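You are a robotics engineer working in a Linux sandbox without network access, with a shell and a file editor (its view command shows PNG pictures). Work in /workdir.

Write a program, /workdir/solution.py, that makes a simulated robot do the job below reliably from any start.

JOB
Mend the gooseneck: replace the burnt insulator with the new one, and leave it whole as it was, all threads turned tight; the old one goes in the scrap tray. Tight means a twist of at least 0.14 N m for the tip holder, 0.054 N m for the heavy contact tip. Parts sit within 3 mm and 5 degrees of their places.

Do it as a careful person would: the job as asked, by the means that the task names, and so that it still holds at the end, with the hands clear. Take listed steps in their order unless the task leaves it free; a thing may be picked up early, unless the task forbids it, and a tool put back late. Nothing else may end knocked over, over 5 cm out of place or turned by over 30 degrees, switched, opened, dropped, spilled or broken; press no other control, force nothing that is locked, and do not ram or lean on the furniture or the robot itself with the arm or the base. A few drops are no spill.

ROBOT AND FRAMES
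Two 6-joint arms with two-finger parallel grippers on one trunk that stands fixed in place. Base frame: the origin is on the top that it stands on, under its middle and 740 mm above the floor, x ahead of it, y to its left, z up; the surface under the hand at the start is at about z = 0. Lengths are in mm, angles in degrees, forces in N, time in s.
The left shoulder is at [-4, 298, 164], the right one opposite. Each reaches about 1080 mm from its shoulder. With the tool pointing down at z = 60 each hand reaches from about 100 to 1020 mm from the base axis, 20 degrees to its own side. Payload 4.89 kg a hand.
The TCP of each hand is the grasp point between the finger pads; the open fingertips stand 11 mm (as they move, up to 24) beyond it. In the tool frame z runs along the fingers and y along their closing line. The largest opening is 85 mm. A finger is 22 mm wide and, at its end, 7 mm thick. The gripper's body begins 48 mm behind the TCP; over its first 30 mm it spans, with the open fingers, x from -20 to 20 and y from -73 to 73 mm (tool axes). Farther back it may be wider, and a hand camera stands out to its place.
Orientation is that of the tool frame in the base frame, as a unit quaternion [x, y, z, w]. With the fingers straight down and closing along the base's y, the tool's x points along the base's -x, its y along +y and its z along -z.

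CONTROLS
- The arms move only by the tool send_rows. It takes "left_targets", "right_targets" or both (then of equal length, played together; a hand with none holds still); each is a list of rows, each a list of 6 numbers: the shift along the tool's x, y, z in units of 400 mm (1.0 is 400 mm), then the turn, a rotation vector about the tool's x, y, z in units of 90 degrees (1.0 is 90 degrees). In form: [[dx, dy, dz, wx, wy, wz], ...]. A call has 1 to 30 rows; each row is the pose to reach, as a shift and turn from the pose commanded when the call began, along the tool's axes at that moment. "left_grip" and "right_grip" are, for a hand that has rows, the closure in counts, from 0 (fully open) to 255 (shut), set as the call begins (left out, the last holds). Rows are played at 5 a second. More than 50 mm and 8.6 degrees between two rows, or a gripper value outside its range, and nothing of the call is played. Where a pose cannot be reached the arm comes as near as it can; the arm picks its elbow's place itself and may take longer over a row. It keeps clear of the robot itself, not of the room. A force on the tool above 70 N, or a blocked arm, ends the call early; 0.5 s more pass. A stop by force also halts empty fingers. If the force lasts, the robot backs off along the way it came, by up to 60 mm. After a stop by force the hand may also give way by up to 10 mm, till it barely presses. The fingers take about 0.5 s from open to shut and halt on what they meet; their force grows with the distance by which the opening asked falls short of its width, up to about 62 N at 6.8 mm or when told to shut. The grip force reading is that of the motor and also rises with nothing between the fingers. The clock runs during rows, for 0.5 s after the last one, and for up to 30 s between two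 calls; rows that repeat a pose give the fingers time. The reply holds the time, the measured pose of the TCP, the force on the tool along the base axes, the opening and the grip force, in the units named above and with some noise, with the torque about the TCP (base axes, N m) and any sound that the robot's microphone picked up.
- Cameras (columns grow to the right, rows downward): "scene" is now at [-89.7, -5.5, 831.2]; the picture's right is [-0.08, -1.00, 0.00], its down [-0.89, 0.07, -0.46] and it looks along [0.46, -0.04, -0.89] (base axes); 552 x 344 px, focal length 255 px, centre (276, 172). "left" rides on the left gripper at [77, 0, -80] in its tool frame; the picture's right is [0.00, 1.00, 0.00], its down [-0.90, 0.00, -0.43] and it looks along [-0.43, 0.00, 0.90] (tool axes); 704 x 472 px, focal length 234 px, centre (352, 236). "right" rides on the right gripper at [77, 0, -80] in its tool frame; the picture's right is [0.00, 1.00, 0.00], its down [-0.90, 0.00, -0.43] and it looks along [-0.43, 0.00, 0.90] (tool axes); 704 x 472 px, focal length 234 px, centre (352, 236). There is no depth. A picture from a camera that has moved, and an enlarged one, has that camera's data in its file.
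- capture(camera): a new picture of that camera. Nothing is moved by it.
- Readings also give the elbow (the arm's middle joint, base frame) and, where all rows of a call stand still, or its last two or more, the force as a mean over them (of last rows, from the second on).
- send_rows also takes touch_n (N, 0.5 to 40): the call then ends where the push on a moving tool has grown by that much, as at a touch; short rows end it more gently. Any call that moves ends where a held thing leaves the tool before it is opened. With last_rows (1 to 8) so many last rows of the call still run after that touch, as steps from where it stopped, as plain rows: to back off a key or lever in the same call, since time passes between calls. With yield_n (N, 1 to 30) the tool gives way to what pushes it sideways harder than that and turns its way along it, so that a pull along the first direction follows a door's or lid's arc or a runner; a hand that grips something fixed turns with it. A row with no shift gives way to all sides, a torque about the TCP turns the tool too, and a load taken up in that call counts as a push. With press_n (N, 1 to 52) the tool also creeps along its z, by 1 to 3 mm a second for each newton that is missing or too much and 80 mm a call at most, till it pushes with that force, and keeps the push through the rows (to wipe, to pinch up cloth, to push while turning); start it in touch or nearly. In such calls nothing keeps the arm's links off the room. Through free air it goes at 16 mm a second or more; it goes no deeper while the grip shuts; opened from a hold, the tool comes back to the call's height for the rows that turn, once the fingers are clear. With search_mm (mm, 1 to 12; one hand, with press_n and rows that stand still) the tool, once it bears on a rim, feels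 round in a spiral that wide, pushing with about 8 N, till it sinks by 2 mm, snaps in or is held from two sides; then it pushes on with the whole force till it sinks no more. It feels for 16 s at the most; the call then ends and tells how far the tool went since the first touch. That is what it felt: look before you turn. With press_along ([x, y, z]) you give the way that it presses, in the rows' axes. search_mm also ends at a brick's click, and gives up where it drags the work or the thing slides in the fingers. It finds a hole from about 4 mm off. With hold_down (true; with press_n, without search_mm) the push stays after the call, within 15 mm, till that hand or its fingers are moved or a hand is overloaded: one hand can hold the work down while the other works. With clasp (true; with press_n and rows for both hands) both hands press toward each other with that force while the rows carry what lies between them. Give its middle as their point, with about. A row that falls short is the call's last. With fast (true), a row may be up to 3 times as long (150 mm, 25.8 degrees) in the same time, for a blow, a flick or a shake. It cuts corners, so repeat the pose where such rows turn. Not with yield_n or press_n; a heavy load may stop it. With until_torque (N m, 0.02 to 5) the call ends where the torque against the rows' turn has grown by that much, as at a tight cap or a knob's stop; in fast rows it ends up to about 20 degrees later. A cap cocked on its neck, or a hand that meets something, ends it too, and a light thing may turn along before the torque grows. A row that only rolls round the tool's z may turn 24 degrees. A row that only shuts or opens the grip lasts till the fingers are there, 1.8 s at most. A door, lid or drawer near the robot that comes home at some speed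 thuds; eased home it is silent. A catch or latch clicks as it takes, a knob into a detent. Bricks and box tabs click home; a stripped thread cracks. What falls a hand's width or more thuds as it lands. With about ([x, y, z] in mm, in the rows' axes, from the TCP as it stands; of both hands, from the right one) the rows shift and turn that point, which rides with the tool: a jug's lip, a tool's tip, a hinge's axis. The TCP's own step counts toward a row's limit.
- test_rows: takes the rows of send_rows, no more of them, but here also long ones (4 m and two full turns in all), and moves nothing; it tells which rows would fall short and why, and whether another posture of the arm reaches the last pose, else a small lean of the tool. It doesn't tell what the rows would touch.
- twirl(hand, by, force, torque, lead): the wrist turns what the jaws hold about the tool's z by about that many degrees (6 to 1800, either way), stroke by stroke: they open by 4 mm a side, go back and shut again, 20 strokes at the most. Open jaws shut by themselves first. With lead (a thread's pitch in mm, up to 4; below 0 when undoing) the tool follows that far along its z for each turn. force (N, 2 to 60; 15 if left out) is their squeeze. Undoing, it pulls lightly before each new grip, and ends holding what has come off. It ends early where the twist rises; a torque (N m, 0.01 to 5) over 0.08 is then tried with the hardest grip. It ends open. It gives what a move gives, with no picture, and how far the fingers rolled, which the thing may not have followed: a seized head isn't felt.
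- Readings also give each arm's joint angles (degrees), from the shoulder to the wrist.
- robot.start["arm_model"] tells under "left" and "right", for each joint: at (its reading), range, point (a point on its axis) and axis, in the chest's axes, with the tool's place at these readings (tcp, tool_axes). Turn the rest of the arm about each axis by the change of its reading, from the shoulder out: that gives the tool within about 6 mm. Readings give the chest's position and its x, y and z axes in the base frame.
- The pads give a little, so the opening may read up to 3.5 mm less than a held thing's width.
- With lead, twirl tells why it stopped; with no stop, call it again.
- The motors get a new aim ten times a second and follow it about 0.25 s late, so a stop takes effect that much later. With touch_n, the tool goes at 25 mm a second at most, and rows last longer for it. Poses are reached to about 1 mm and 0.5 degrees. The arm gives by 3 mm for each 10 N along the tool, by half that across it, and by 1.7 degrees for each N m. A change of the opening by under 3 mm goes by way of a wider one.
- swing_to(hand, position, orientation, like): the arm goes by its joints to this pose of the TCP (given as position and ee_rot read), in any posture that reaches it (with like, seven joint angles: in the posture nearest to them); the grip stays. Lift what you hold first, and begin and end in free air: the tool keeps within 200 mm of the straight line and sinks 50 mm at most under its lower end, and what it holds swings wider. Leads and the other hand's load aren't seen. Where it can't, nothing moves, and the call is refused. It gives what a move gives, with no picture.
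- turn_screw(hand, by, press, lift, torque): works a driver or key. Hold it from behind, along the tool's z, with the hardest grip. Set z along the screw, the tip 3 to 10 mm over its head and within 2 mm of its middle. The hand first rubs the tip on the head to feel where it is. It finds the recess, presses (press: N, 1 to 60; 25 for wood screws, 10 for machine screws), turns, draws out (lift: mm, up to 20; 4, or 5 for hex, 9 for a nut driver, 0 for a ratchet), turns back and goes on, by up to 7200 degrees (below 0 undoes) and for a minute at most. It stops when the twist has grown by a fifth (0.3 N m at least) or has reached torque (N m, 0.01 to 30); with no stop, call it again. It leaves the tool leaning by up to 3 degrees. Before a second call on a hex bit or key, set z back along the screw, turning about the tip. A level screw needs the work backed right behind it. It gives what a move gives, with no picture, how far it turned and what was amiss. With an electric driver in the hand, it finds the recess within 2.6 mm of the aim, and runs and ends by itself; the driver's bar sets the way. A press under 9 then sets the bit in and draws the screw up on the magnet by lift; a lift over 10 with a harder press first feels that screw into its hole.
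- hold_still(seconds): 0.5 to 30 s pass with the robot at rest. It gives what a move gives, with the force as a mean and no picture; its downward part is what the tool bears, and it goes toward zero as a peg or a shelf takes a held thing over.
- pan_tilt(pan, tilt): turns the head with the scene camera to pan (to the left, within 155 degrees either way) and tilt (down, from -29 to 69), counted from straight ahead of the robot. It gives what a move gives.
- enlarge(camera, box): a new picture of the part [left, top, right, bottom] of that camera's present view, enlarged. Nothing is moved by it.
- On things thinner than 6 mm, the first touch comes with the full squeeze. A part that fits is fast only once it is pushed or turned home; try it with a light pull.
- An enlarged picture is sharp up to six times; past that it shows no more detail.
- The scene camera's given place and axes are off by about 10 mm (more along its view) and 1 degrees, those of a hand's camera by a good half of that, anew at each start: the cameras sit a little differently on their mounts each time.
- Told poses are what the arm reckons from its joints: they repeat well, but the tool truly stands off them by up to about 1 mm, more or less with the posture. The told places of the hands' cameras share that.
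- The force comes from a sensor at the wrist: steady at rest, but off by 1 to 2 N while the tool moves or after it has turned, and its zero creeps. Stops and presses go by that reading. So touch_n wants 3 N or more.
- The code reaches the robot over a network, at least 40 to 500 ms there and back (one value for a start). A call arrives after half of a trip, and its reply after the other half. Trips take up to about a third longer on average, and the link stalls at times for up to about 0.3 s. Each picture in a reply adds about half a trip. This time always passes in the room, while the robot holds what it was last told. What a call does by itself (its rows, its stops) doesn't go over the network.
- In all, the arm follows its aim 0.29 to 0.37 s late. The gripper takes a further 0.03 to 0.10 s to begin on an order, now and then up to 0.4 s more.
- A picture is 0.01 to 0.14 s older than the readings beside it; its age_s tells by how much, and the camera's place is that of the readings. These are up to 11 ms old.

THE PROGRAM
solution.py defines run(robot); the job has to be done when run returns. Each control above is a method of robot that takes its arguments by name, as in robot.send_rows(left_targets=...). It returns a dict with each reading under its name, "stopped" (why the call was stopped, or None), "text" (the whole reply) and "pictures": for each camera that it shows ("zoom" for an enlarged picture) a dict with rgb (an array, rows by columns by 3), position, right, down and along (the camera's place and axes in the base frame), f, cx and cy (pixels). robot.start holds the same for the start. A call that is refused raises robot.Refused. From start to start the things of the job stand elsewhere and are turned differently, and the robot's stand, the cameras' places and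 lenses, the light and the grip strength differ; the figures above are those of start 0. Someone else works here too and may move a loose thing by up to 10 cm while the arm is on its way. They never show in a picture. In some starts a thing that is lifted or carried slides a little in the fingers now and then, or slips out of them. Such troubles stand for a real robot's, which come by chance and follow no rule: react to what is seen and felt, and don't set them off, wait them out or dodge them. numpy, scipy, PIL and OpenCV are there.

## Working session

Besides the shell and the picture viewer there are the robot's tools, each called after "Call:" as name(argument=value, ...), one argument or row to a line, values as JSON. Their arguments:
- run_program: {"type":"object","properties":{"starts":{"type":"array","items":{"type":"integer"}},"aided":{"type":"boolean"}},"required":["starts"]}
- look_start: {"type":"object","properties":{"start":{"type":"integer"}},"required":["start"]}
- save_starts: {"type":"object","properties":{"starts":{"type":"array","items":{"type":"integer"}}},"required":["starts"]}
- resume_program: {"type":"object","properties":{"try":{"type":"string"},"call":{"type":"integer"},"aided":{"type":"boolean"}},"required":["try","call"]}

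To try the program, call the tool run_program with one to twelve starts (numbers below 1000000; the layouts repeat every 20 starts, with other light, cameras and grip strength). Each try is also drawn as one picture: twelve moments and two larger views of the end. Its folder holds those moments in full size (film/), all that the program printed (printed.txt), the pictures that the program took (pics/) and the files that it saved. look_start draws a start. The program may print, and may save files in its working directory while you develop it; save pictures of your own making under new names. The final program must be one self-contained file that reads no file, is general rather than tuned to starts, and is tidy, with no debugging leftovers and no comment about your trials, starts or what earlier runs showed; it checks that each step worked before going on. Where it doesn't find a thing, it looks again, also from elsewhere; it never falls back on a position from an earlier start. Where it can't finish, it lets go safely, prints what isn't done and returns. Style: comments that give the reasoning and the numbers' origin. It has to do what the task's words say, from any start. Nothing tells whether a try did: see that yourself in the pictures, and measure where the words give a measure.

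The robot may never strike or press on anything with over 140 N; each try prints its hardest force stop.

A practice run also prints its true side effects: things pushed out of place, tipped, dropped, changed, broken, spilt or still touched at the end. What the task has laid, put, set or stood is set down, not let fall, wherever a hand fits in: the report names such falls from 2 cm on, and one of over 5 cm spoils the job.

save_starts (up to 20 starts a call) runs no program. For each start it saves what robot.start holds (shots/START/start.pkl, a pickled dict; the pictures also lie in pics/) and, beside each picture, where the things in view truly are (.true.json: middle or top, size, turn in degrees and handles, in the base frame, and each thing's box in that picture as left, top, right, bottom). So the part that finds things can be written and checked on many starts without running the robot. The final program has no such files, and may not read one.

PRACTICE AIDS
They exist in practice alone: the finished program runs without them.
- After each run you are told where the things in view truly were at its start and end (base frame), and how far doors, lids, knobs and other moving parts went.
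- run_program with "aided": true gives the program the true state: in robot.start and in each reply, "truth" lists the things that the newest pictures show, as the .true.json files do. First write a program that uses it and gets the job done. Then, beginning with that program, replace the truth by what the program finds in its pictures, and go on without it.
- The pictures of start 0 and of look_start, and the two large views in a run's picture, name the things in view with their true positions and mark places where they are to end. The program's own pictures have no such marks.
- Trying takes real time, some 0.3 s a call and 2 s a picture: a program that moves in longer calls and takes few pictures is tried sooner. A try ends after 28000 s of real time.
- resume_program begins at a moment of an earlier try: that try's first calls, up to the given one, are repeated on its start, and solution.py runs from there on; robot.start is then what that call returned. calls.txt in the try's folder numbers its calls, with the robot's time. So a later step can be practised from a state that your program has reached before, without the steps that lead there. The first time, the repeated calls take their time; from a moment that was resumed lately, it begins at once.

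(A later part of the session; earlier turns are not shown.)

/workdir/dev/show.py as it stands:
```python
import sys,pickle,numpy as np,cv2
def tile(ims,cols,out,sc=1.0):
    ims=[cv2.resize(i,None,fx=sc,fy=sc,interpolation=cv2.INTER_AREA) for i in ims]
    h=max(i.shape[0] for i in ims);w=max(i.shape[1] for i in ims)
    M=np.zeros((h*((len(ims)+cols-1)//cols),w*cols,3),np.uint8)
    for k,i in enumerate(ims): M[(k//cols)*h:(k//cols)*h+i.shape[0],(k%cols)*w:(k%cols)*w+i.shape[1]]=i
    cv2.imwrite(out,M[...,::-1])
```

```bash
cd /workdir && cat dev/src/e_bench.py
```

```text
# ---------------------------------------------------------------- what stands where

class Relief:
    """The heights of some pieces on a 1 mm grid. A hand that is clear of them can come and go straight upward."""

    REACH = 600

    def __init__(self, centre, pieces):
        self.corner = centre[:2] - self.REACH
        self.heights = np.zeros((2 * self.REACH,) * 2, np.float32)
        corners = [pose.outward(piece.loops.reshape(-1, 3)) for piece, pose in pieces]
        for points in sorted(corners, key=lambda p: p[:, 2].max()):
            hull = cv2.convexHull(np.rint(points[:, :2] - self.corner).astype(np.int32))
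            cv2.fillConvexPoly(self.heights, hull, points[:, 2].max())
        self.widened = {}

    def at(self, points, margin=0):
        """The highest within margin mm of each point or, for a margin below zero, the lowest."""
        if margin not in self.widened:
            disc = cv2.getStructuringElement(cv2.MORPH_ELLIPSE, (2 * abs(margin) + 1,) * 2)
            self.widened[margin] = (cv2.dilate if margin > 0 else cv2.erode)(self.heights, disc)
        cells = np.clip(np.rint(points[..., :2] - self.corner), 0, 2 * self.REACH - 1).astype(int)
        return self.widened[margin][cells[..., 1], cells[..., 0]]

    def room(self, points):
        """By how many mm, up to 10, the points could be off sideways and still be clear."""
        return next((margin for margin in (10, 6, 4, 3, 2, 1) if (points[:, 2] > self.at(points, margin)).all()), 0)


class Bench:
    """The poses of the stand, the tray, the board and of each part that is not in the hand or lost."""

    def __init__(self):
        self.neck = self.tray = self.board = None
        self.places = {}

    def furniture(self):
        things = (gooseneck(), self.neck), (TRAY, self.tray), (BOARD, self.board)
        return [(shape, pose) for shape, pose in things if pose]

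    def others(self, part):
        return [(other.shape, pose) for other, pose in self.places.items() if other is not part]

    def on_axis(self, pose):
        return np.linalg.norm((pose.p - self.neck.p)[:2]) < 6 and pose.p[2] > 80

    def floor(self, point):
        """The point under this one on which a part would rest: on the plate, tray, board or bench."""
        point = np.array([point[0], point[1], 0.0])
        slabs = [(shape.pieces[0], pose) for shape, pose in self.furniture()]
        return point + UP * max([slab.high[2] for slab, pose in slabs if slab.distance(pose.inward(point + UP)) < 0],
                                default=0.0)

    def relief(self, part):
        """All that a hand has to keep clear of when it handles this part."""
        things = self.furniture() + self.others(part)
        relief = Relief(self.neck.p, [(piece, pose) for shape, pose in things for piece in shape.pieces])
        # The leaflet, 265 mm high and leaning back by 193 mm, stands somewhere behind the work.
        # The hand keeps out of where it would be if it stood as near as it can.
        foot = max([self.neck.p[0] + 125] + [pose.p[0] + 35 for pose in self.places.values()])
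        behind = relief.corner[0] + np.arange(2 * relief.REACH) - foot
        np.maximum(relief.heights, np.clip(behind * 265 / 193, 0, 265), out=relief.heights, casting="unsafe")
        return relief

    def free_spots(self, part, relief):
        """Level spots for a part, the best first: on the board, and a hand's width from the other parts."""
        grid = np.stack(np.meshgrid(np.arange(-130, 111, 10), np.arange(-300, 201, 10), [0]), -1).reshape(-1, 3)
        spots = self.neck.p + grid
        spots[:, 2] = relief.at(spots, 28)
        apart = np.min([np.linalg.norm((spots - pose.outward(shape.middle))[:, :2], axis=1)
                        for shape, pose in self.others(part) + [(FOOT, self.neck)]], axis=0)
        from_neck = np.linalg.norm(grid, axis=1)
        on_board = abs(spots[:, 2] - BOARD.height) < 1
        usable = (spots[:, 2] == relief.at(spots, -28)) & (on_board | (spots[:, 2] == 0))
        usable &= (apart > 55) & (from_neck > 95)
        merit = np.minimum(apart, 70) + 10 * on_board - 0.02 * from_neck + 0.02 * grid[:, 0]
        return spots[usable][np.argsort(-merit[usable])]

    def tray_spots(self, part, relief):
        spots = self.tray.outward([(x, y, TRAY.pieces[0].high[2]) for x in (0, -30, 30) for y in (0, -20, 20)])
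        return spots[relief.at(spots, int(part.shape.radius)) < spots[:, 2] + 1]

    def in_tray(self, part):
        x, y, z = self.tray.inward(self.places[part].outward(part.shape.middle))
        return abs(x) < 50 and abs(y) < 40 and z < 25


# ---------------------------------------------------------------- finding things

# A part that is where it is thought to be matches by 0.6 to 0.95; other things reach about 0.4.
SURE = 0.5


def attitudes(part, leaning=False):
    """The ways in which a part can rest: on its foot, its head, its side or, tipped a little, on an edge."""
    ways = [turn(spin * UP) for spin in ((0, 15, 30, 45) if part.six_sided else (0,))]
    if not part.reversible:
        ways.append(FLIP)
    ways += [turn(yaw * UP) @ turn([part.lying, 0, 0]) for yaw in range(0, 180 if part.reversible else 360, 12)]
    if leaning:
        ways += [turn(yaw * UP) @ turn([tilt, 0, 0]) for tilt, step in ((13, 45), (35, 30), (65, 20), (120, 20))
                 for yaw in range(0, 360, step)]
    return ways


def slabs(view, shape, colour):
    """The poses, each with its match and the best first, of patches that have a flat thing's colour and size."""
    slab = shape.pieces[0]
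    size = (slab.high - slab.low)[:2]
    mask = (view.colour_map(colour) > 0.6).astype(np.uint8)
    for operation, width in ((cv2.MORPH_OPEN, 5), (cv2.MORPH_CLOSE, 7)):
        mask = cv2.morphologyEx(mask, operation, np.ones((width, width), np.uint8))
    found = []
    for contour in cv2.findContours(mask, cv2.RETR_EXTERNAL, cv2.CHAIN_APPROX_SIMPLE)[0]:
        middle, sides, yaw = cv2.minAreaRect(view.on_level(contour, shape.middle[2] / 2)[:, :2].astype(np.float32))
        if (abs(np.sort(sides) / np.sort(size) - 1) < 0.4).all():
            yaw = wrapped(yaw + 90 * ((sides[0] > sides[1]) != (size[0] > size[1])), 0, 180)
            found.append(fit([view], shape, Pose([*middle, 0], turn(yaw * UP)), (20, 20, 0, 0, 0, 10),
                             blurs=(30, 4, 3, 3, 2, 2, 1, 1, 0.5)))
    return sorted(found, key=lambda item: -item[0])


def sightings(view, part, bench):
    """Rough poses, with their match, at which a wide view may show the part."""
    known = np.zeros(view.cover.shape, np.uint8)
    for shape, pose in bench.furniture() + bench.others(part):
        known[view.index(Outline(view, shape, pose).pixels)] = 1
    known = cv2.dilate(known, np.ones((9, 9), np.uint8))
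    colour = np.max([view.colour_map(piece.colour) for piece in part.shape.pieces], axis=0)
    colour = cv2.dilate(cv2.erode(colour, np.ones((3, 3), np.uint8)), np.ones((9, 9), np.uint8))
    scale = view.scale(view.on_level(view.size / 2, 0)[0])
    lines = view.lines() & (known == 0)
    # Farther back the leaflet is in the way of a close look.
    lines[np.nonzero(lines)] = view.on_level(np.argwhere(lines)[:, ::-1], 0)[:, 0] < bench.neck.p[0] + 225
    # Where lines that nothing accounts for crowd round the part's colour, all its attitudes are tried.
    interest = cv2.GaussianBlur(lines * colour, (0, 0), 9 * scale)
    found = []
    while len(found) < 8 and interest.max() > 0.02:
        peak = np.array(cv2.minMaxLoc(interest)[3])
        cv2.circle(interest, peak.tolist(), int(24 * scale), 0, -1)
        trials = []
        for R in attitudes(part):
            middle = part.shape.resting(R, bench.floor(view.on_level(peak, 20)[0])).outward(part.shape.middle)
            pose = part.shape.resting(R, bench.floor(view.on_level(peak, middle[2])[0]))
            score, shift = Outline(view, part.shape, pose).slide(0.8 * part.shape.radius)
            trials.append((score, part.shape.resting(R, bench.floor(view.on_level(peak + shift, middle[2])[0]))))
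        found.append(best_of(fit([view], part.shape, pose, (5, 5, 0, 5, 5, 10), blurs=(1.5, 1, 1, 0.5, 0.5))
                             for _, pose in sorted(trials, key=lambda item: -item[0])[:3]))
    return found


def best_of(scored):
    return max(scored, key=lambda item: item[0], default=(0.0, None))


def pose_in(views, part, middle, bench):
    """The match and pose of a part whose middle is about there, from views of several sides."""
    trials = []
    for R in attitudes(part, leaning=True):
        pose = part.shape.resting(R, bench.floor(middle))
        trials.append((sum(Outline(view, part.shape, pose).slide(14)[0] for view in views), pose))
    score, pose = best_of(fit(views, part.shape, pose, (20, 20, 20, 15, 15, 15), blurs=(14, 2, 2, 1.5, 1.5) + BLURS)
                          for _, pose in sorted(trials, key=lambda item: -item[0])[:4])
    if part.reversible and pose.tilt > 90:
        pose = pose @ Pose(part.shape.height * UP, FLIP)
    floor = bench.floor(pose.p)
    if pose.tilt < 3 and abs(pose.p[2] - floor[2]) < 2:
        # It stands flat, which fixes its height and tilt better than the pictures do.
        upright = Pose(floor, swing(pose.axis, UP) @ pose.R)
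        return fit(views, part.shape, upright, (2, 2, 0, 0, 0, 5))
    return score, pose


class Eye:
    """The working hand's camera, and all that is found with it."""

    # The TCP's height for wide views, and for close ones: there the fingertips are 13 mm over the nozzle.
    FAR_Z, NEAR_Z = 340, 215

    def __init__(self, hand, bench):
        self.hand, self.bench = hand, bench
        self.whole = hand.robot.start["pictures"][hand.side]
        self.error, self.bench_tint = Pose(), None

    def look(self, point, radius, subject=None):
        """A view that reaches radius mm above and below the point, with what hides the subject marked in it."""
        hand, whole = self.hand, self.whole
        hand.rest()
        x, y, depth = (hand.pose @ CAMERA_MOUNT @ self.error).inward(point)
        size = np.array(whole["rgb"].shape[1::-1])
        half = size * np.clip(whole["f"] * radius / depth / size[1], 1 / 12, 0.45)
        centre = np.clip(np.array([whole["cx"], whole["cy"]]) + whole["f"] / depth * np.array([x, y]), half, size - half)
        reply = hand.robot.enlarge(camera=hand.side, box=np.r_[centre - half, centre + half].astype(int).tolist())
        view = View(reply["pictures"]["zoom"], hand.pose.p, self.error, self.bench_tint)
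        for box in fingers(hand.opening, grown=1.0):
            view.hide(box, view.tool)
        if subject:
            for piece in (BLOCK, *POST):
                view.hide(piece, self.bench.neck)
            for shape, pose in self.bench.others(subject):
                for piece in shape.pieces:
                    view.hide(piece, pose)
        return view

    def hover(self, point, z, wrist=50):
        goal = Pose(point, FLIP)
        self.hand.travel(Pose(point, pointing_down(self.hand.mid_yaw(goal) + wrist)), z)

    def circle(self, point):
        """Stop over the point with the camera on three sides of it in turn."""
        self.hover(point, self.NEAR_Z, 130)
        for roll in (0, -115, -115):
            self.hand.roll(roll)
            yield

    def find_neck(self):
        """Look down on the bench, from its middle outward, for the stand's blue plate."""
        for x, y in ((300, -100), (300, 200), (300, -350), (500, -100), (500, 250), (200, -100)):
            spot = np.array([x, y, 0.0])
            self.hover(spot, self.FAR_Z)
            self.bench_tint = None
            first = self.look(spot, 190)
            self.bench_tint = first.bench
            for _, plate in slabs(first, FOOT, "blue")[:2]:
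                # Its picture on the leaflet is not on the bench, so that it seems to move with the camera.
                self.hover(plate.p + [0, 120 * np.sign(plate.p[1] - y), 0], self.FAR_Z)
                second = self.look(plate.p, 110)
                if any(np.linalg.norm(again.p - plate.p) < 15 for _, again in slabs(second, FOOT, "blue")):
                    if self.calibrate(plate, [first, second]):
                        return
        raise Stuck("the gooseneck was not found")

    def calibrate(self, plate, wide):
        """Find the neck's axis and the camera's true place together. Seen from three sides, the plate far below
        and the nozzle's mouth close by fix both to about 0.2 mm."""
        close = []
        for _ in self.circle(plate.p):
            wide.append(self.look(plate.p + 30 * UP, 95))
            close.append(self.look(plate.p + 160 * UP, 38))

        def arrange(numbers, pairs):
            error, neck = Pose(numbers[:3], turn(numbers[3:6])), plate @ Pose([*numbers[6:8], 0], turn(numbers[8] * UP))
            return [(view, view.told @ error, shape, neck.shifted(height * UP)) for view, shape, height in pairs]

        feet, mouths = [(view, FOOT, 0) for view in wide], [(view, NOZZLE.shape, NOZZLE.seat) for view in close]
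        everything = [(view, gooseneck(RING, NOZZLE), 0) for view in wide + close]
        numbers = np.zeros(9)
        for pairs, blurs in ((feet, (30, 3, 3, 2, 2, 1.5, 1, 1)), (feet + mouths, (12,)), (everything, (1.5,) + BLURS)):
            # The camera is off by some 5 mm, more along its view, and half a degree.
            numbers += solve(lambda more: arrange(numbers + more, pairs), (4, 4, 9, 0.5, 0.5, 0.5, 8, 8, 2), blurs)
        matches = []
        for view, view.camera, shape, neck in arrange(numbers, everything):
            matches.append(Outline(view, shape, neck).match())
        dev('cal', numbers, neck.p, np.array(matches))
        if min(matches) < 0.7 * SURE:
            return False
        self.error, self.bench.neck = Pose(numbers[:3], turn(numbers[3:6])), neck
        return True

    def find_flat(self, shape, colour, near):
        """The pose of the tray or the board, or None. The hand moves only if it is not to be seen from here."""
        for shift in (None, (0, 0, 0), (0, 150, 0), (0, -150, 0), (150, 0, 0)):
            spot = near + (shift or 0)
            if shift:
                self.hover(spot, self.FAR_Z)
            score, pose = best_of(slabs(self.look(spot, 220), shape, colour))
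            dev('flat', colour, score, pose and pose.p)
            if score > SURE:
                return pose
        return None

    def find_tray(self):
        self.bench.tray = self.find_flat(TRAY, "red", (self.bench.tray or self.bench.neck).p)
        if not self.bench.tray:
            raise Stuck("the scrap tray was not found")

    def find_board(self):
        self.bench.board = self.find_flat(BOARD, "dark", (self.bench.board or self.bench.neck).p)

    def confirm(self, part, pose):
        """The part's exact pose if it is within a few mm of this one and at its height, else None."""
        view = self.look(pose.outward(part.shape.middle), part.shape.radius + 10, part)
        spins = (0, -20, 20) if part.six_sided and pose.tilt < 20 else (0,)
        score, found = best_of(fit([view], part.shape, pose @ Pose(R=turn(spin * UP)), (3, 3, 0, 0, 0, 10), blurs=blurs)
                               for spin in spins for blurs in (BLURS[3:], (SLIDING,) + BLURS))
        dev('confirm', part.name, score, found.p - pose.p)
        return found if score > SURE else None

    def on_neck(self, part):
        """The part's pose if it sits on the neck, at whatever height, else None."""
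        neck = self.bench.neck
        highest = HOLDER.top if part.seat > HOLDER.seat or part is NOZZLE else STUD_TOP
        self.hover(neck.p, max(TRAVEL_Z, highest + part.shape.height + 35))
        view = self.look(neck.p + UP * (highest + part.top) / 2, 60, part)
        trials = [neck @ Pose(z * UP, turn(spin * UP)) for z in np.arange(part.seat, highest + 1)
                  for spin in ((0, 15, 30, 45) if part.six_sided else (0,))]
        trials.sort(key=lambda pose: -Outline(view, part.shape, pose).slide(0)[0])
        score, pose = best_of(fit([view], part.shape, pose, (0.1, 0.1, 3, 1, 1, 10)) for pose in trials[:4])
        dev('on_neck', part.name, score, pose.p - neck.p)
        return pose if score > SURE else None

    def examine(self, part, middle):
        views = [self.look(middle, part.shape.radius + 25, part) for _ in self.circle(middle)]
        score, pose = pose_in(views, part, middle, self.bench)
        dev('examine', part.name, score, pose.outward(part.shape.middle), pose.tilt)
        return pose if score > SURE else None

    def search(self, part):
        """Look for a loose part round the neck, from two sides, and then farther and farther away."""
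        dismissed = []
        for x, y, wrist in ((0, 0, 50), (0, -60, -130), (0, -250, 50), (0, 250, 50), (-120, -60, -40), (160, 0, 50),
                            (0, -420, -130), (160, -350, 50), (160, 300, 50), (0, 60, 140)):
            spot = self.bench.neck.p + [x, y, 0]
            self.hover(spot, self.FAR_Z, wrist)
            leads = [lead for side in (-110, 110) for lead in
                     sightings(self.look(spot + side * self.hand.pose.R[:, 1], 160, part), part, self.bench)]
            for score, pose in sorted(leads, key=lambda item: -item[0])[:3]:
                middle = pose.outward(part.shape.middle)
                dev('lead', part.name, score, middle, pose.tilt)
                if score > SURE and all(np.linalg.norm(middle - other) > 15 for other in dismissed):
                    if self.hand.reaches(Pose(middle, FLIP).at_height(self.NEAR_Z)):
                        found = self.examine(part, middle)
                        if found:
                            return found
                    dismissed.append(middle)
        raise Stuck(f"the {part.name} was not found")

    def in_hand(self, part, grip):
        """The held part's pose in the tool's frame. The pads let it slide and swivel only in their own plane."""
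        view = self.look((self.hand.pose @ grip).outward(part.shape.middle), part.shape.radius + 8)
        tool = view.tool
        score, pose = fit([view], part.shape, tool @ grip, (0.3, 0.2, 0.3, 0, 0.3, 0), tool.R, BLURS[4:])
        middle = Pose(grip.outward(part.shape.middle))
        trials = [tool @ middle @ Pose([x, 0, z], turn([0, swivel, 0])) @ middle.inverse() @ grip
                  for x in (-4, 0, 4) for z in range(-3, 16, 3) for swivel in range(-30, 31, 10)]
        trials.sort(key=lambda trial: -Outline(view, part.shape, trial).slide(1)[0])
        slid = best_of(fit([view], part.shape, trial, (2, 0.2, 3, 0, 8, 0), tool.R) for trial in trials[:3])
        dev('in_hand', part.name, score, slid[0], *[np.r_[(tool.inverse() @ p).p - grip.p, angle_between(p.axis, -tool.axis)] for p in (pose, slid[1])])
        if slid[0] > 1.15 * score:
            score, pose = slid
        return tool.inverse() @ pose if score > 0.7 * SURE else None
```

```bash
cd /workdir && cat dev/src/f_job.py
```

```text
# ---------------------------------------------------------------- the job

# Twice what the job calls tight, which leaves room for the torque sensor's 0.02 N m.
HOLDER_TORQUE, TIP_TORQUE = 0.28, 0.11
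# The holder's thread advances 1.3 mm a turn. Strokes are whole sixths, so that the pads meet flats again.
PITCH, STROKE = 1.3, 240
# How far over their seats the holder meets its thread and the nozzle its spring, with 1.5 mm to spare.
FIRST_STOP = {HOLDER: 6.0, NOZZLE: 14.0}
# The spring lets the nozzle by at 15 N; at 25 N it would slide in the fingers.
SNAP_N = 21


class Grasp:
    """A way to take a part. slant is the angle between the fingers and the part's axis, spin their turn about
    it; the fingertips end station mm along the axis and beyond mm past it."""

    def __init__(self, part, pose, spin, slant, station, beyond, spare):
        self.slant = slant
        self.width = part.width if slant == 0 else part.waist_width
        self.opening = (part.width if slant == 0 else part.girth) + spare
        R = turn([0, 180 - slant, 0])
        self.grip = Pose(fingertip(self.width) * UP + R @ [np.sign(slant) * beyond, 0, -station], R @ turn(-spin * UP))
        self.tool = pose @ self.grip.inverse()


class Job:
    def __init__(self, robot):
        self.robot = robot
        # The parts board lies too close to the right arm's base for that arm, so the left one does the work.
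        self.hand = Hand(robot, "left")
        self.bench = Bench()
        self.eye = Eye(self.hand, self.bench)
        self.held = self.grip = None

    # -------- planning

    def ranked(self, grasps, relief, wrist):
        """The (grasp, penalty) pairs that leave the hand room, the best grasp first."""
        scored = []
        for grasp, penalty in grasps:
            tool, roll = grasp.tool, self.hand.wrist(grasp.tool)
            if tool.tilt > 118 and abs(tool.R[2, 1]) < 0.45 and abs(roll) < 160:
                room = relief.room(self.hand.points(tool, grasp.opening, grasp.width))
                if room:
                    scored.append((penalty + 10 / room + abs(roll - wrist) / 400, grasp))
        return [grasp for _, grasp in sorted(scored, key=lambda item: item[0])]

    def grasp_from_above(self, part, pose):
        """The best grasp along the part's axis, or None. In a tight place a shallower or narrower one may fit."""
        grasps = ((Grasp(part, pose, spin, 0, part.bite + less, 0, spare), less / 6 + 4 / spare)
                  for spin in range(0, 360, 60 if part.six_sided else 10)
                  for less in (0, 4, 8) if part.bite + less < part.shape.height - 4 for spare in (16, 8))
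        # Unscrewing needs a whole stroke of the wrist's range ahead.
        wrist = -STROKE / 2 if part is HOLDER and self.bench.on_axis(pose) else 50
        best = self.ranked(grasps, self.bench.relief(part), wrist)[:8]
        return next((grasp for grasp in best if self.hand.reaches(grasp.tool)), None)

    def grasp_from_side(self, part, pose, tilt, spots):
        """The best slanted grasp that also lets the part be set down with that tilt, or None."""
        relief = self.bench.relief(part)
        level = np.degrees(np.arctan2(pose.R[2, 1], pose.R[2, 0]))
        grasps = ((Grasp(part, pose, level + spin, side * slant, part.waist, beyond, 8),
                   max(abs(slant - pose.tilt), abs(slant - tilt)) / 30 - beyond / 3)
                  for spin in range(0, 360, 30) for side in (1, -1) for beyond in (6, 4, 2, 0)
                  for slant in range(30, 160, 5) if max(abs(slant - pose.tilt), abs(slant - tilt)) <= 65)
        free = spots(part, relief)
        return next((grasp for grasp in self.ranked(grasps, relief, 0)[:40]
                     if self.placement(part, grasp.grip, tilt, free, relief) and self.hand.reaches(grasp.tool)), None)

    def placement(self, part, grip, tilt, spots, relief):
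        """The tool's pose that sets the part down with that tilt on the first spot with room for it, or None."""
        slant = np.degrees(np.arctan2(grip.axis[0], -grip.axis[2]))
        pitch = turn([0, slant - np.copysign(tilt, slant), 0])

        def roomy():
            for spot in spots[::1 + len(spots) // 150 * (abs(slant) > 20)]:
                for yaw in (0, -90, 90, 180, -45, 45, -135, 135):
                    tool = part.shape.resting(pointing_down(yaw) @ pitch @ grip.R, spot) @ grip.inverse()
                    points = self.hand.points(tool, part.girth + 12, part.width)
                    if abs(self.hand.wrist(tool)) < 150 and (points[:, 2] > relief.at(points, 10) - 1).all():
                        yield tool

        return next((tool for tool in itertools.islice(roomy(), 6) if self.hand.reaches(tool)), None)

    # -------- taking and setting down

    def locate(self, part):
        """The part's last known pose or, if it has gone astray, the one that a search gives."""
        bench, eye = self.bench, self.eye
        if part not in bench.places:
            self.hand.jaws(85)
            pose = eye.on_neck(part)
            if not pose:
                eye.hover(bench.neck.p, eye.FAR_Z)
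                eye.find_tray()
                eye.find_board()
                pose = eye.search(part)
            bench.places[part] = pose
        return bench.places[part]

    def sight(self, part):
        """Check that the part is still in its place: someone may have moved it."""
        pose = self.eye.confirm(part, self.bench.places.pop(part))
        if not pose:
            raise Setback(f"the {part.name} is not where it was")
        self.bench.places[part] = pose
        return pose

    def close_on(self, part, grasp):
        hand, planned = self.hand, self.bench.places[part]

        def aimed():
            pose = self.sight(part)
            if part.six_sided or grasp.slant and pose.tilt < 150:
                return pose @ grasp.grip.inverse()
            return grasp.tool.shifted(pose.outward(part.shape.middle) - planned.outward(part.shape.middle))

        top = planned.outward(part.shape.points)[:, 2].max()
        hand.travel(grasp.tool, max(TRAVEL_Z, top + 45))
        hand.jaws(grasp.opening)
        tool = aimed()
        # The pads pass the part in their own plane; feeling begins with the fingertips 20 mm over it.
        way = unit(UP - tool.R[:, 1] * tool.R[2, 1])
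        hand.move(tool.shifted(way * (top + 45 - tool.p[2])))
        if hand.approach(tool, (12, 5), way):
            del self.bench.places[part]
            raise Setback(f"the fingers met something on the way to the {part.name}")
        tool = aimed()
        hand.move(tool.shifted(hand.aim.p - hand.pose.p), STEADY)
        hand.jaws(0)
        pose = self.bench.places.pop(part)
        dev('closed', part.name, hand.opening, hand.pose.p - tool.p, hand.wrist(tool), grasp.slant, grasp.opening, grasp.grip.p)
        if not grasp.width - 3.5 < hand.opening < grasp.opening - 5:
            raise Setback(f"the fingers missed the {part.name}")
        # Closing centres the part between the pads and lays it flat against them.
        x, _, z = hand.pose.inward(pose.p)
        self.grip = Pose([x, 0, z], grasp.grip.R)

    def take(self, part, grasp):
        hand = self.hand
        on_neck = self.bench.on_axis(self.bench.places[part])
        self.close_on(part, grasp)
        if on_neck and part is HOLDER:
            self.unscrew()
        self.held = part
        # Slowly while the nozzle's spring lets go, and evenly until the bore is off the neck.
        hand.move(hand.aim.shifted(15 * UP), 3)
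        if on_neck:
            hand.move(hand.aim.shifted(55 * UP), 10)
        hand.rise()
        self.check_grip()

    def check_grip(self):
        if self.hand.opening < min(self.held.waist_width, TIP_WIDTH) - 3.5:
            raise Setback(f"the {self.held.name} has slipped out of the fingers")

    def inspect(self):
        """See how the part sits in the fingers now. False if that cannot be made out."""
        self.check_grip()
        grip = self.eye.in_hand(self.held, self.grip)
        self.grip = grip or self.grip
        return grip is not None

    def release(self, pose):
        hand, part = self.hand, self.held
        hand.jaws(hand.opening + 12)
        self.held, self.bench.places[part] = None, pose
        hand.move(hand.aim.shifted(20 * UP), 10)
        hand.rise()

    def looks_empty(self, spot):
        """Even the smallest part shows as 150 square mm of lines; the board's little hole shows as 30."""
        view = self.eye.look(spot, 90, self.held)
        for piece in self.held.shape.pieces:
            view.hide(piece, view.tool @ self.grip)
        grid = np.stack(np.meshgrid(np.arange(-24, 25), np.arange(-24, 25), [0]), -1).reshape(-1, 3)
        points = spot + grid[np.linalg.norm(grid, axis=1) < 24]
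        count = (view.lines()[view.index(view.project(points))] & view.shows(points)).sum()
        dev('empty', spot, count)
        return count < 70

    def set_down(self, spots, tilt=0):
        """Put the held part on one of the spots, on its foot or with that tilt, and let go once it bears."""
        hand, part = self.hand, self.held
        relief = self.bench.relief(part)
        free = spots(part, relief)
        while True:
            tool = self.placement(part, self.grip, tilt, free, relief)
            if not tool:
                raise Setback(f"there is no room to set the {part.name} down")
            spot = self.bench.floor((tool @ self.grip).outward(part.shape.middle))
            hand.travel(Pose(spot, pointing_down(hand.angles(tool)[1])))
            self.check_grip()
            if self.looks_empty(spot):
                break
            free = free[np.linalg.norm(free - spot, axis=1) > 45]
        hand.travel(tool)
        hand.move(tool.shifted(35 * UP), 25)
        self.inspect()
        R = swing((tool @ self.grip).axis, UP) if tilt == 0 else np.eye(3)
        pose = part.shape.resting(R @ tool.R @ self.grip.R, spot)
        tool = pose @ self.grip.inverse()
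        # Feeling goes on 16 mm deeper, in case the board has been taken away.
        touched = hand.approach(tool, (5,)) or hand.move(tool.shifted(-16 * UP), CREEP, touch_n=3)
        self.check_grip()
        dev('set', part.name, hand.pose.p - tool.p, tool.tilt)
        if not touched or hand.pose.p[2] - tool.p[2] > 16:
            raise Setback(f"the {part.name} did not come down where it should")
        self.release(pose.shifted((hand.pose.p - tool.p) * [1, 1, 0]))

    def fetch(self, part):
        """Take the part along its axis. One that lies is first stood up: taken with the hand slanted one way
        and set down with it slanted the other way. One on its head, or in a corner, is laid in the open first."""
        for _ in range(4):
            pose = self.locate(part)
            grasp = self.grasp_from_above(part, pose) if pose.tilt < 40 else None
            if grasp:
                return self.take(part, grasp)
            for tilt in (0, part.lying):
                grasp = self.grasp_from_side(part, pose, tilt, self.bench.free_spots)
                if grasp:
                    self.take(part, grasp)
                    self.set_down(self.bench.free_spots, tilt)
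                    break
            else:
                del self.bench.places[part]
                raise Setback(f"there is no room to take the {part.name}")
        raise Setback(f"the {part.name} would not stand up")

    # -------- threads

    def regrip(self, roll):
        """The pads open past the hexagon's 20.6 mm corners while the wrist turns back."""
        self.hand.jaws(27)
        self.hand.roll(roll)
        self.hand.jaws(0)

    def unscrew(self):
        hand = self.hand
        for stroke in range(10):
            # While the thread holds, the arm gives instead of the holder coming along: 2.5 mm make 8 N.
            start, height = hand.aim, hand.pose.p[2]
            hand.move(start.shifted(2.5 * UP))
            dev('pull', stroke, hand.pose.p[2] - height, hand.pose.p - hand.aim.p)
            if hand.pose.p[2] - height > 1.5 and hand.aim.p[2] - hand.pose.p[2] < 1.5:
                return
            hand.move(start)
            if hand.wrist(hand.aim) + STROKE > 165:
                self.regrip(-60 * round((hand.wrist(hand.aim) + STROKE / 2) / 60))
            hand.roll(STROKE, PITCH * STROKE / 360)
        raise Setback("the tip holder does not come off")

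    def tighten(self, torque, idle, step):
        """Turn on by small steps until the twist is there. The reading is taken as each step ends."""
        hand = self.hand
        while hand.twist - idle < torque:
            if hand.wrist(hand.aim) < -170:
                return False
            hand.roll(-step)
            dev('tighten', hand.twist - idle, hand.wrist(hand.pose))
        return True

    def screw_in(self, idle):
        """Run the holder down its thread, about three turns, and tighten it."""
        hand = self.hand
        self.held = None
        for _ in range(9):
            # Running down takes 0.04 N m; on the seat the twist grows by 0.03 N m a degree.
            stroke = hand.wrist(hand.aim) + STROKE / 2
            if hand.roll(-stroke, -1.1 * PITCH * stroke / 360, 15, until_torque=0.12) or hand.twist - idle > 0.12:
                high = (hand.pose @ self.grip).p[2] - HOLDER.seat
                dev('seated', high, hand.twist - idle, hand.wrist(hand.aim))
                if high > 2:
                    raise Setback("the tip holder binds before it is down")
                if self.tighten(HOLDER_TORQUE, idle, 2):
                    self.held = HOLDER
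                    return
            dev('stroke', (hand.pose @ self.grip).p[2] - HOLDER.seat, hand.pose.p - hand.aim.p, hand.opening)
            self.regrip(STROKE)
            if abs(hand.opening - HOLDER.width) > 3.5:
                break
        raise Setback("the tip holder's thread has not caught")

    # -------- the steps

    def survey(self):
        other = Hand(self.robot, "right")
        other.move(Pose([400, -780, 450], other.pose.R))
        self.eye.find_neck()
        for part in (BURNT, RING, HOLDER, DIFFUSER, NOZZLE):
            self.bench.places[part] = self.bench.neck.shifted(part.seat * UP)
        self.eye.hover(self.bench.neck.p, self.eye.FAR_Z)
        self.eye.find_tray()
        self.eye.find_board()
        self.bench.places[NEW] = self.eye.search(NEW)

    def take_off(self, part):
        if self.held is not part:
            self.fetch(part)
        self.set_down(self.bench.free_spots)

    def scrap(self):
        bench = self.bench
        if self.held is not BURNT:
            self.locate(BURNT)
        if self.held is BURNT or not bench.in_tray(BURNT):
            if self.held is not BURNT:
                self.fetch(BURNT)
            self.eye.hover(bench.tray.p, TRAVEL_Z)
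            self.eye.find_tray()
            self.set_down(bench.tray_spots)
        self.eye.hover(bench.places[BURNT].p, TRAVEL_Z)
        self.sight(BURNT)

    def slide_on(self, part):
        """Lower the held part over the neck until it rests on its seat, thread or spring."""
        hand, neck = self.hand, self.bench.neck
        entry = HOLDER.top if part in (DIFFUSER, NOZZLE) else STUD_TOP
        down = pointing_down(hand.mid_yaw(Pose(neck.p, FLIP)) + (STROKE / 2 if part is HOLDER else 50))

        def carrying(z):
            R = swing(down @ self.grip.axis, UP) @ down
            return Pose(neck.p + z * UP - R @ self.grip.p, R)

        hand.travel(carrying(entry))
        hand.move(carrying(entry + 25), 25)
        seen = self.inspect()
        # The holder is turned about the tool's axis, so it has to be on it.
        most_off, most_slant = (1.0, 2) if part is HOLDER else (8, 15)
        if not seen or abs(self.grip.p[0]) > most_off or 180 - self.grip.tilt > most_slant:
            raise Setback(f"the {part.name} has shifted in the fingers")
        hand.approach(carrying(entry), (14, 7, 2))
        dev('entry', part.name, (hand.pose @ self.grip).p - neck.p - entry * UP, hand.aim.p - hand.pose.p)
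        centred = hand.aim
        bottom = centred.p[2] - ((hand.pose @ self.grip).p[2] - part.seat) - 4
        # The bores have 0.3 to 1 mm of play. Where a rim catches, the part is lifted and tried a little aside.
        asides = [np.zeros(3)] + [turn(angle * UP) @ [radius, 0, 0] for radius in (0.8, 1.6)
                                  for angle in (0, 180, 90, 270, 45, 225, 135, 315)]
        for aside in asides:
            if aside.any():
                hand.move(centred.shifted(aside).at_height(hand.aim.p[2] + 3), CREEP)
            hand.move(hand.aim.at_height(bottom), CREEP, touch_n=TOUCH_N)
            self.check_grip()
            high = (hand.pose @ self.grip).p[2] - part.seat
            dev('peck', part.name, high, (hand.pose @ self.grip).p - neck.p)
            if high < FIRST_STOP.get(part, 2.0):
                return
        raise Setback(f"the {part.name} does not go on")

    def put_on(self, part):
        hand, neck = self.hand, self.bench.neck
        if self.held:
            self.set_down(self.bench.free_spots)
        self.fetch(part)
        idle = hand.twist
        self.slide_on(part)
        if part is HOLDER:
            self.screw_in(idle)
        if part is NOZZLE:
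            hand.move(hand.aim.shifted(-22 * UP), CREEP, touch_n=SNAP_N)
            dev('snap', (hand.pose @ self.grip).p[2] - part.seat)
        R = hand.pose.R @ self.grip.R
        self.release(Pose(neck.p + part.seat * UP, swing(R[:, 2], UP) @ R))
        self.check_seated(part)

    def check_seated(self, part):
        pose = self.eye.on_neck(part)
        if not pose or abs(pose.p[2] - part.seat) > 2.2:
            del self.bench.places[part]
            raise Setback(f"the {part.name} is not on its seat")

    def tighten_tip(self):
        """The tip has stayed in its holder, but it is proved tight all the same."""
        hand, neck = self.hand, self.bench.neck
        self.eye.hover(neck.p, TRAVEL_Z)
        self.locate(HOLDER)
        pose = Pose(neck.p + HOLDER.seat * UP, self.sight(HOLDER).R)
        tools = [Grasp(HOLDER, pose, spin, 0, TIP_BITE, 0, 0).tool for spin in range(0, 360, 60)]
        tool = min(tools, key=lambda tool: abs(hand.wrist(tool) - STROKE / 2))
        hand.travel(tool)
        hand.jaws(24)
        hand.move(tool.shifted(30 * UP))
        if hand.approach(tool, (10, 4, 0)):
            raise Setback("the fingers met something on the way to the contact tip")
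        idle = hand.twist
        hand.jaws(0)
        dev('tip', hand.opening, hand.twist - idle)
        # The tip is stiff on its seat, 0.2 N m a degree, hence the small steps.
        if abs(hand.opening - TIP_WIDTH) > 3 or not self.tighten(TIP_TORQUE, idle, 0.6):
            raise Setback("the contact tip is not tight yet")
        hand.jaws(24)
        hand.rise()

    def last_look(self):
        self.scrap()
        self.eye.hover(self.bench.neck.p, self.eye.FAR_Z)

    # -------- setbacks

    def back_off(self):
        """Get the hand up and clear, keeping hold of a part that is still in it."""
        hand = self.hand
        hand.rest()
        if self.held and hand.opening < TIP_WIDTH - 3.5:
            self.held = None
        if not self.held:
            hand.jaws(max(hand.opening + 8, 27))
        hand.move(hand.aim.shifted(20 * UP), STEADY)
        hand.rise()

    def persist(self, step, *parts):
        for attempt in range(8):
            try:
                if attempt:
                    self.back_off()
                return step(*parts)
            except (Setback, self.robot.Refused) as setback:
                print(f"Setback: {setback}")
        raise Stuck("one step went wrong again and again")

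    def let_go(self):
        """Leave nothing in the hand and the hand clear."""
        self.back_off()
        if self.held:
            self.set_down(self.bench.free_spots, 0 if self.grip.tilt > 115 else self.held.lying)


def run(robot):
    job = Job(robot)
    steps = [("find the gooseneck, the tray and the new insulator", job.survey)]
    steps += [(f"take off the {part.name}", job.take_off, part) for part in (NOZZLE, DIFFUSER, HOLDER, RING)]
    steps += [("put the burnt insulator in the scrap tray", job.scrap)]
    steps += [(f"put on the {part.name}", job.put_on, part) for part in (NEW, RING, HOLDER)]
    steps += [("tighten the contact tip", job.tighten_tip)]
    steps += [(f"put on the {part.name}", job.put_on, part) for part in (DIFFUSER, NOZZLE)]
    steps += [("look the work over", job.last_look)]
    for done, (_, *step) in enumerate(steps):
        dev('STEP', _)
        try:
            job.persist(*step)
        except Stuck as reason:
            print(f"Stopped: {reason}. Not done: " + "; ".join(name for name, *_ in steps[done:]))
            try:
                job.persist(job.let_go)
            except Stuck:
                print("The hand could not be cleared.")
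            return
    print("The gooseneck is mended and the burnt insulator is in the scrap tray.")
```

```bash
cd /workdir && cat dev/build.py dev/devtail.py dev/off.py dev/calls.py dev/pics.py; ls runs | tail -20
```

```text
import sys,glob,re
s=''.join(open(f).read() for f in sorted(glob.glob('/workdir/dev/src/*.py')))
if sys.argv[1]=='dev':
    s+=open('/workdir/dev/devtail.py').read()
    for f in sys.argv[2:]: s+=open(f).read()
else: s=''.join(l for l in s.splitlines(True) if not l.lstrip().startswith('dev('))
open('/workdir/solution.py','w').write(s)
compile(s,'solution.py','exec'); print(len(s.splitlines()),'lines')


# ---- development only
import pickle, time as _time, traceback
np.set_printoptions(suppress=True, precision=2, linewidth=200)
_LOG = []; _REPLIES = []; _TRUTH = {}; _T = [0]
_NAMES = {'nozzle': 'long nozzle', 'seat ring': 'nozzle seat ring'}
def dev(*a):
    t = _TRUTH.get(_NAMES.get(a[1], a[1])) if len(a) > 1 and isinstance(a[1], str) else None
    _LOG.append(f'[{len(_REPLIES)} {_T[0]:.0f}s] ' + ' '.join(f'{x:.2f}' if isinstance(x, (float, np.floating)) else str(x) for x in a) + (f"   T{t['centre']} {t['tilt']}" if t and a[0] in ('examine', 'confirm', 'on_neck', 'in_hand', 'lead') else ''))
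_print = print
def print(*a): dev('PRINT', *a); _print(*a)
class _Rec:
    def __init__(s, r): s.r = r; s.start = r.start; s.Refused = r.Refused
    def __getattr__(s, k):
        def f(**kw):
            try: r = getattr(s.r, k)(**kw)
            except s.Refused as e: _REPLIES.append((k, kw, str(e))); raise
            c = dict(r); c['pictures'] = {n: {a: b for a, b in p.items() if a != 'rgb'} for n, p in r.get('pictures', {}).items()}
            _REPLIES.append((k, kw, c)); _T[0] = r.get('time', _T[0])
            for t in r.get('truth', []): _TRUTH[t['name']] = t
            if 'heard' in r: dev('heard', r['heard'], r.get('left_position'))
            return r
        return f
_run = run
def run(robot):
    try: _run(_Rec(robot))
    except Exception: print(traceback.format_exc())
    finally:
        open('log.txt', 'w').write('\n'.join(_LOG) + '\n')
        pickle.dump((robot.start, _REPLIES), open('replies.pkl', 'wb'))
import sys,glob,time,pickle; sys.path.insert(0,'dev')
from show import *
for f in sorted(glob.glob('dev/src/*.py')): exec(compile(open(f).read(),f,'exec'))
np.set_printoptions(suppress=True,precision=2,linewidth=170)
TN={'long nozzle':NOZZLE,'gas diffuser':DIFFUSER,'tip holder':HOLDER,'nozzle seat ring':RING,'burnt insulator':BURNT,'new insulator':NEW}
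KN=dict(nozzle=NOZZLE,diffuser=DIFFUSER,holder=HOLDER,ring=RING,burnt=BURNT,new=NEW)
def draw(v,shape,pose,im=None,col=(0,255,0)):
    im=v.rgb.copy() if im is None else im
    o=Outline(v,shape,pose)
    for p,s in zip(o.pixels,v.shows(o.points)):
        if s: cv2.circle(im,(int(round(p[0]*8)),int(round(p[1]*8))),6,col,-1,cv2.LINE_AA,3)
    return im
def load(st,run='012'):
    L=pickle.load(open(f'runs/{run}_start{st}/log.pkl','rb'))
    for l in L:
        p=l['pic']; R=np.array([p[k] for k in('right','down','along')]).T@CAMERA_MOUNT.R.T
        l['tool']=Pose(l['p'],R); p['position']=l['tool'].outward(CAMERA_MOUNT.p)
    return L
def neckpos(L):
    return np.array([t for t in L[0]['truth'] if t['name']=='long nozzle'][0]['centre'])*[1,1,0]
def dev(*a): print(*[f'{x:.2f}' if isinstance(x,(float,np.floating)) else x for x in a])
class End(BaseException): pass
class Replay:
    class Refused(Exception): pass
    def __init__(s,run,stop=10**9):
        s.start,s.R=pickle.load(open(f'runs/{run}/replies.pkl','rb')); s.i=0; s.stop=stop
        files=sorted(glob.glob(f'runs/{run}/pics/*_zoom.png'),key=lambda f:int(f.split('/')[-1].split('_')[0]))
        s.files=dict(zip([i for i,r in enumerate(s.R) if r[0]=='enlarge' and not isinstance(r[2],str)],files))
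        import re
        m=[l for l in open(f'runs/{run}/log.txt') if '] cal ' in l]
        if m:
            g=re.findall(r'\[([^\]]*)\]',m[-1]); n=np.array(g[1].split(),float); s.error=Pose(n[:3],turn(n[3:6])); s.neck=Pose(np.array(g[2].split(),float))
            s.tint=None; s.tint=s.view(min(s.files)+1).bench
    def reply(s,i):
        r=s.R[i][2]
        if i in s.files: r=dict(r,pictures=dict(zoom=dict(r['pictures']['zoom'],rgb=cv2.imread(s.files[i])[...,::-1].copy())))
        return r
    def view(s,n):
        r=[x[2] for x in s.R[:n] if 'left_position' in x[2]][-1]
        v=View(s.reply(n-1)['pictures']['zoom'],r['left_position'],s.error,s.tint)
        for b in fingers(r['left_gripper_width'],1): v.hide(b,v.tool)
        return v
    def job(s,n):
        "a Job whose next look gives picture n"
        j=Job(s); j.hand.read([x[2] for x in s.R[:n] if 'left_position' in x[2]][-1],True); j.hand.aim=j.hand.pose; s.i=n-1
        j.eye.error,j.eye.bench_tint,j.bench.neck=s.error,s.tint,s.neck
        return j
    def __getattr__(s,k):
        def f(**kw):
            if s.i>=min(s.stop,len(s.R)): raise End
            assert s.R[s.i][0]==k,(s.i,k,s.R[s.i][0]); s.i+=1
            r=s.reply(s.i-1)
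            if isinstance(r,str): raise s.Refused(r)
            return r
        return f
import pickle,sys
s,R=pickle.load(open(f'/workdir/runs/{sys.argv[1]}/replies.pkl','rb'))
for i,(k,kw,r) in enumerate(R):
    if int(sys.argv[2])<=i+1<=int(sys.argv[3]):
        if isinstance(r,str): print(i+1,k,'REFUSED',r); continue
        print(i+1,k[:5],len(kw.get('left_targets',[])),{a[-4:]:b for a,b in kw.items() if 'targets' not in a and a not in('camera','box','seconds')},*[r.get(x,'') for x in('time','left_position','left_contact_force')],r.get('left_moment',[0,0,''])[2],r.get('left_gripper_width',''),r.get('left_gripper_force',''),(r['stopped'] or '')[11:90],r.get('heard',''),*[(t['centre'],t['tilt'],t['yaw']) for t in r.get('truth',[]) if len(sys.argv)>4 and sys.argv[4] in t['name'] and k=='enlarge'],r['text'][:200] if k=='test_rows' and 'would fall' in r['text'] else '')
exec(open('/workdir/dev/off.py').read())
r=Replay(sys.argv[1]); tile([r.reply(int(n)-1)['pictures']['zoom']['rgb'] for n in sys.argv[4:]],int(sys.argv[2]),'pics/a.png',float(sys.argv[3]))
003_start0
004_start0
005_start0
006_start0
007_start0
008_start0
009_start0
010_start0
011_start0
012_start1
012_start12
012_start14
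012_start17
012_start2
012_start3
012_start4
012_start5
013_start0
013_start12
013_start2
```

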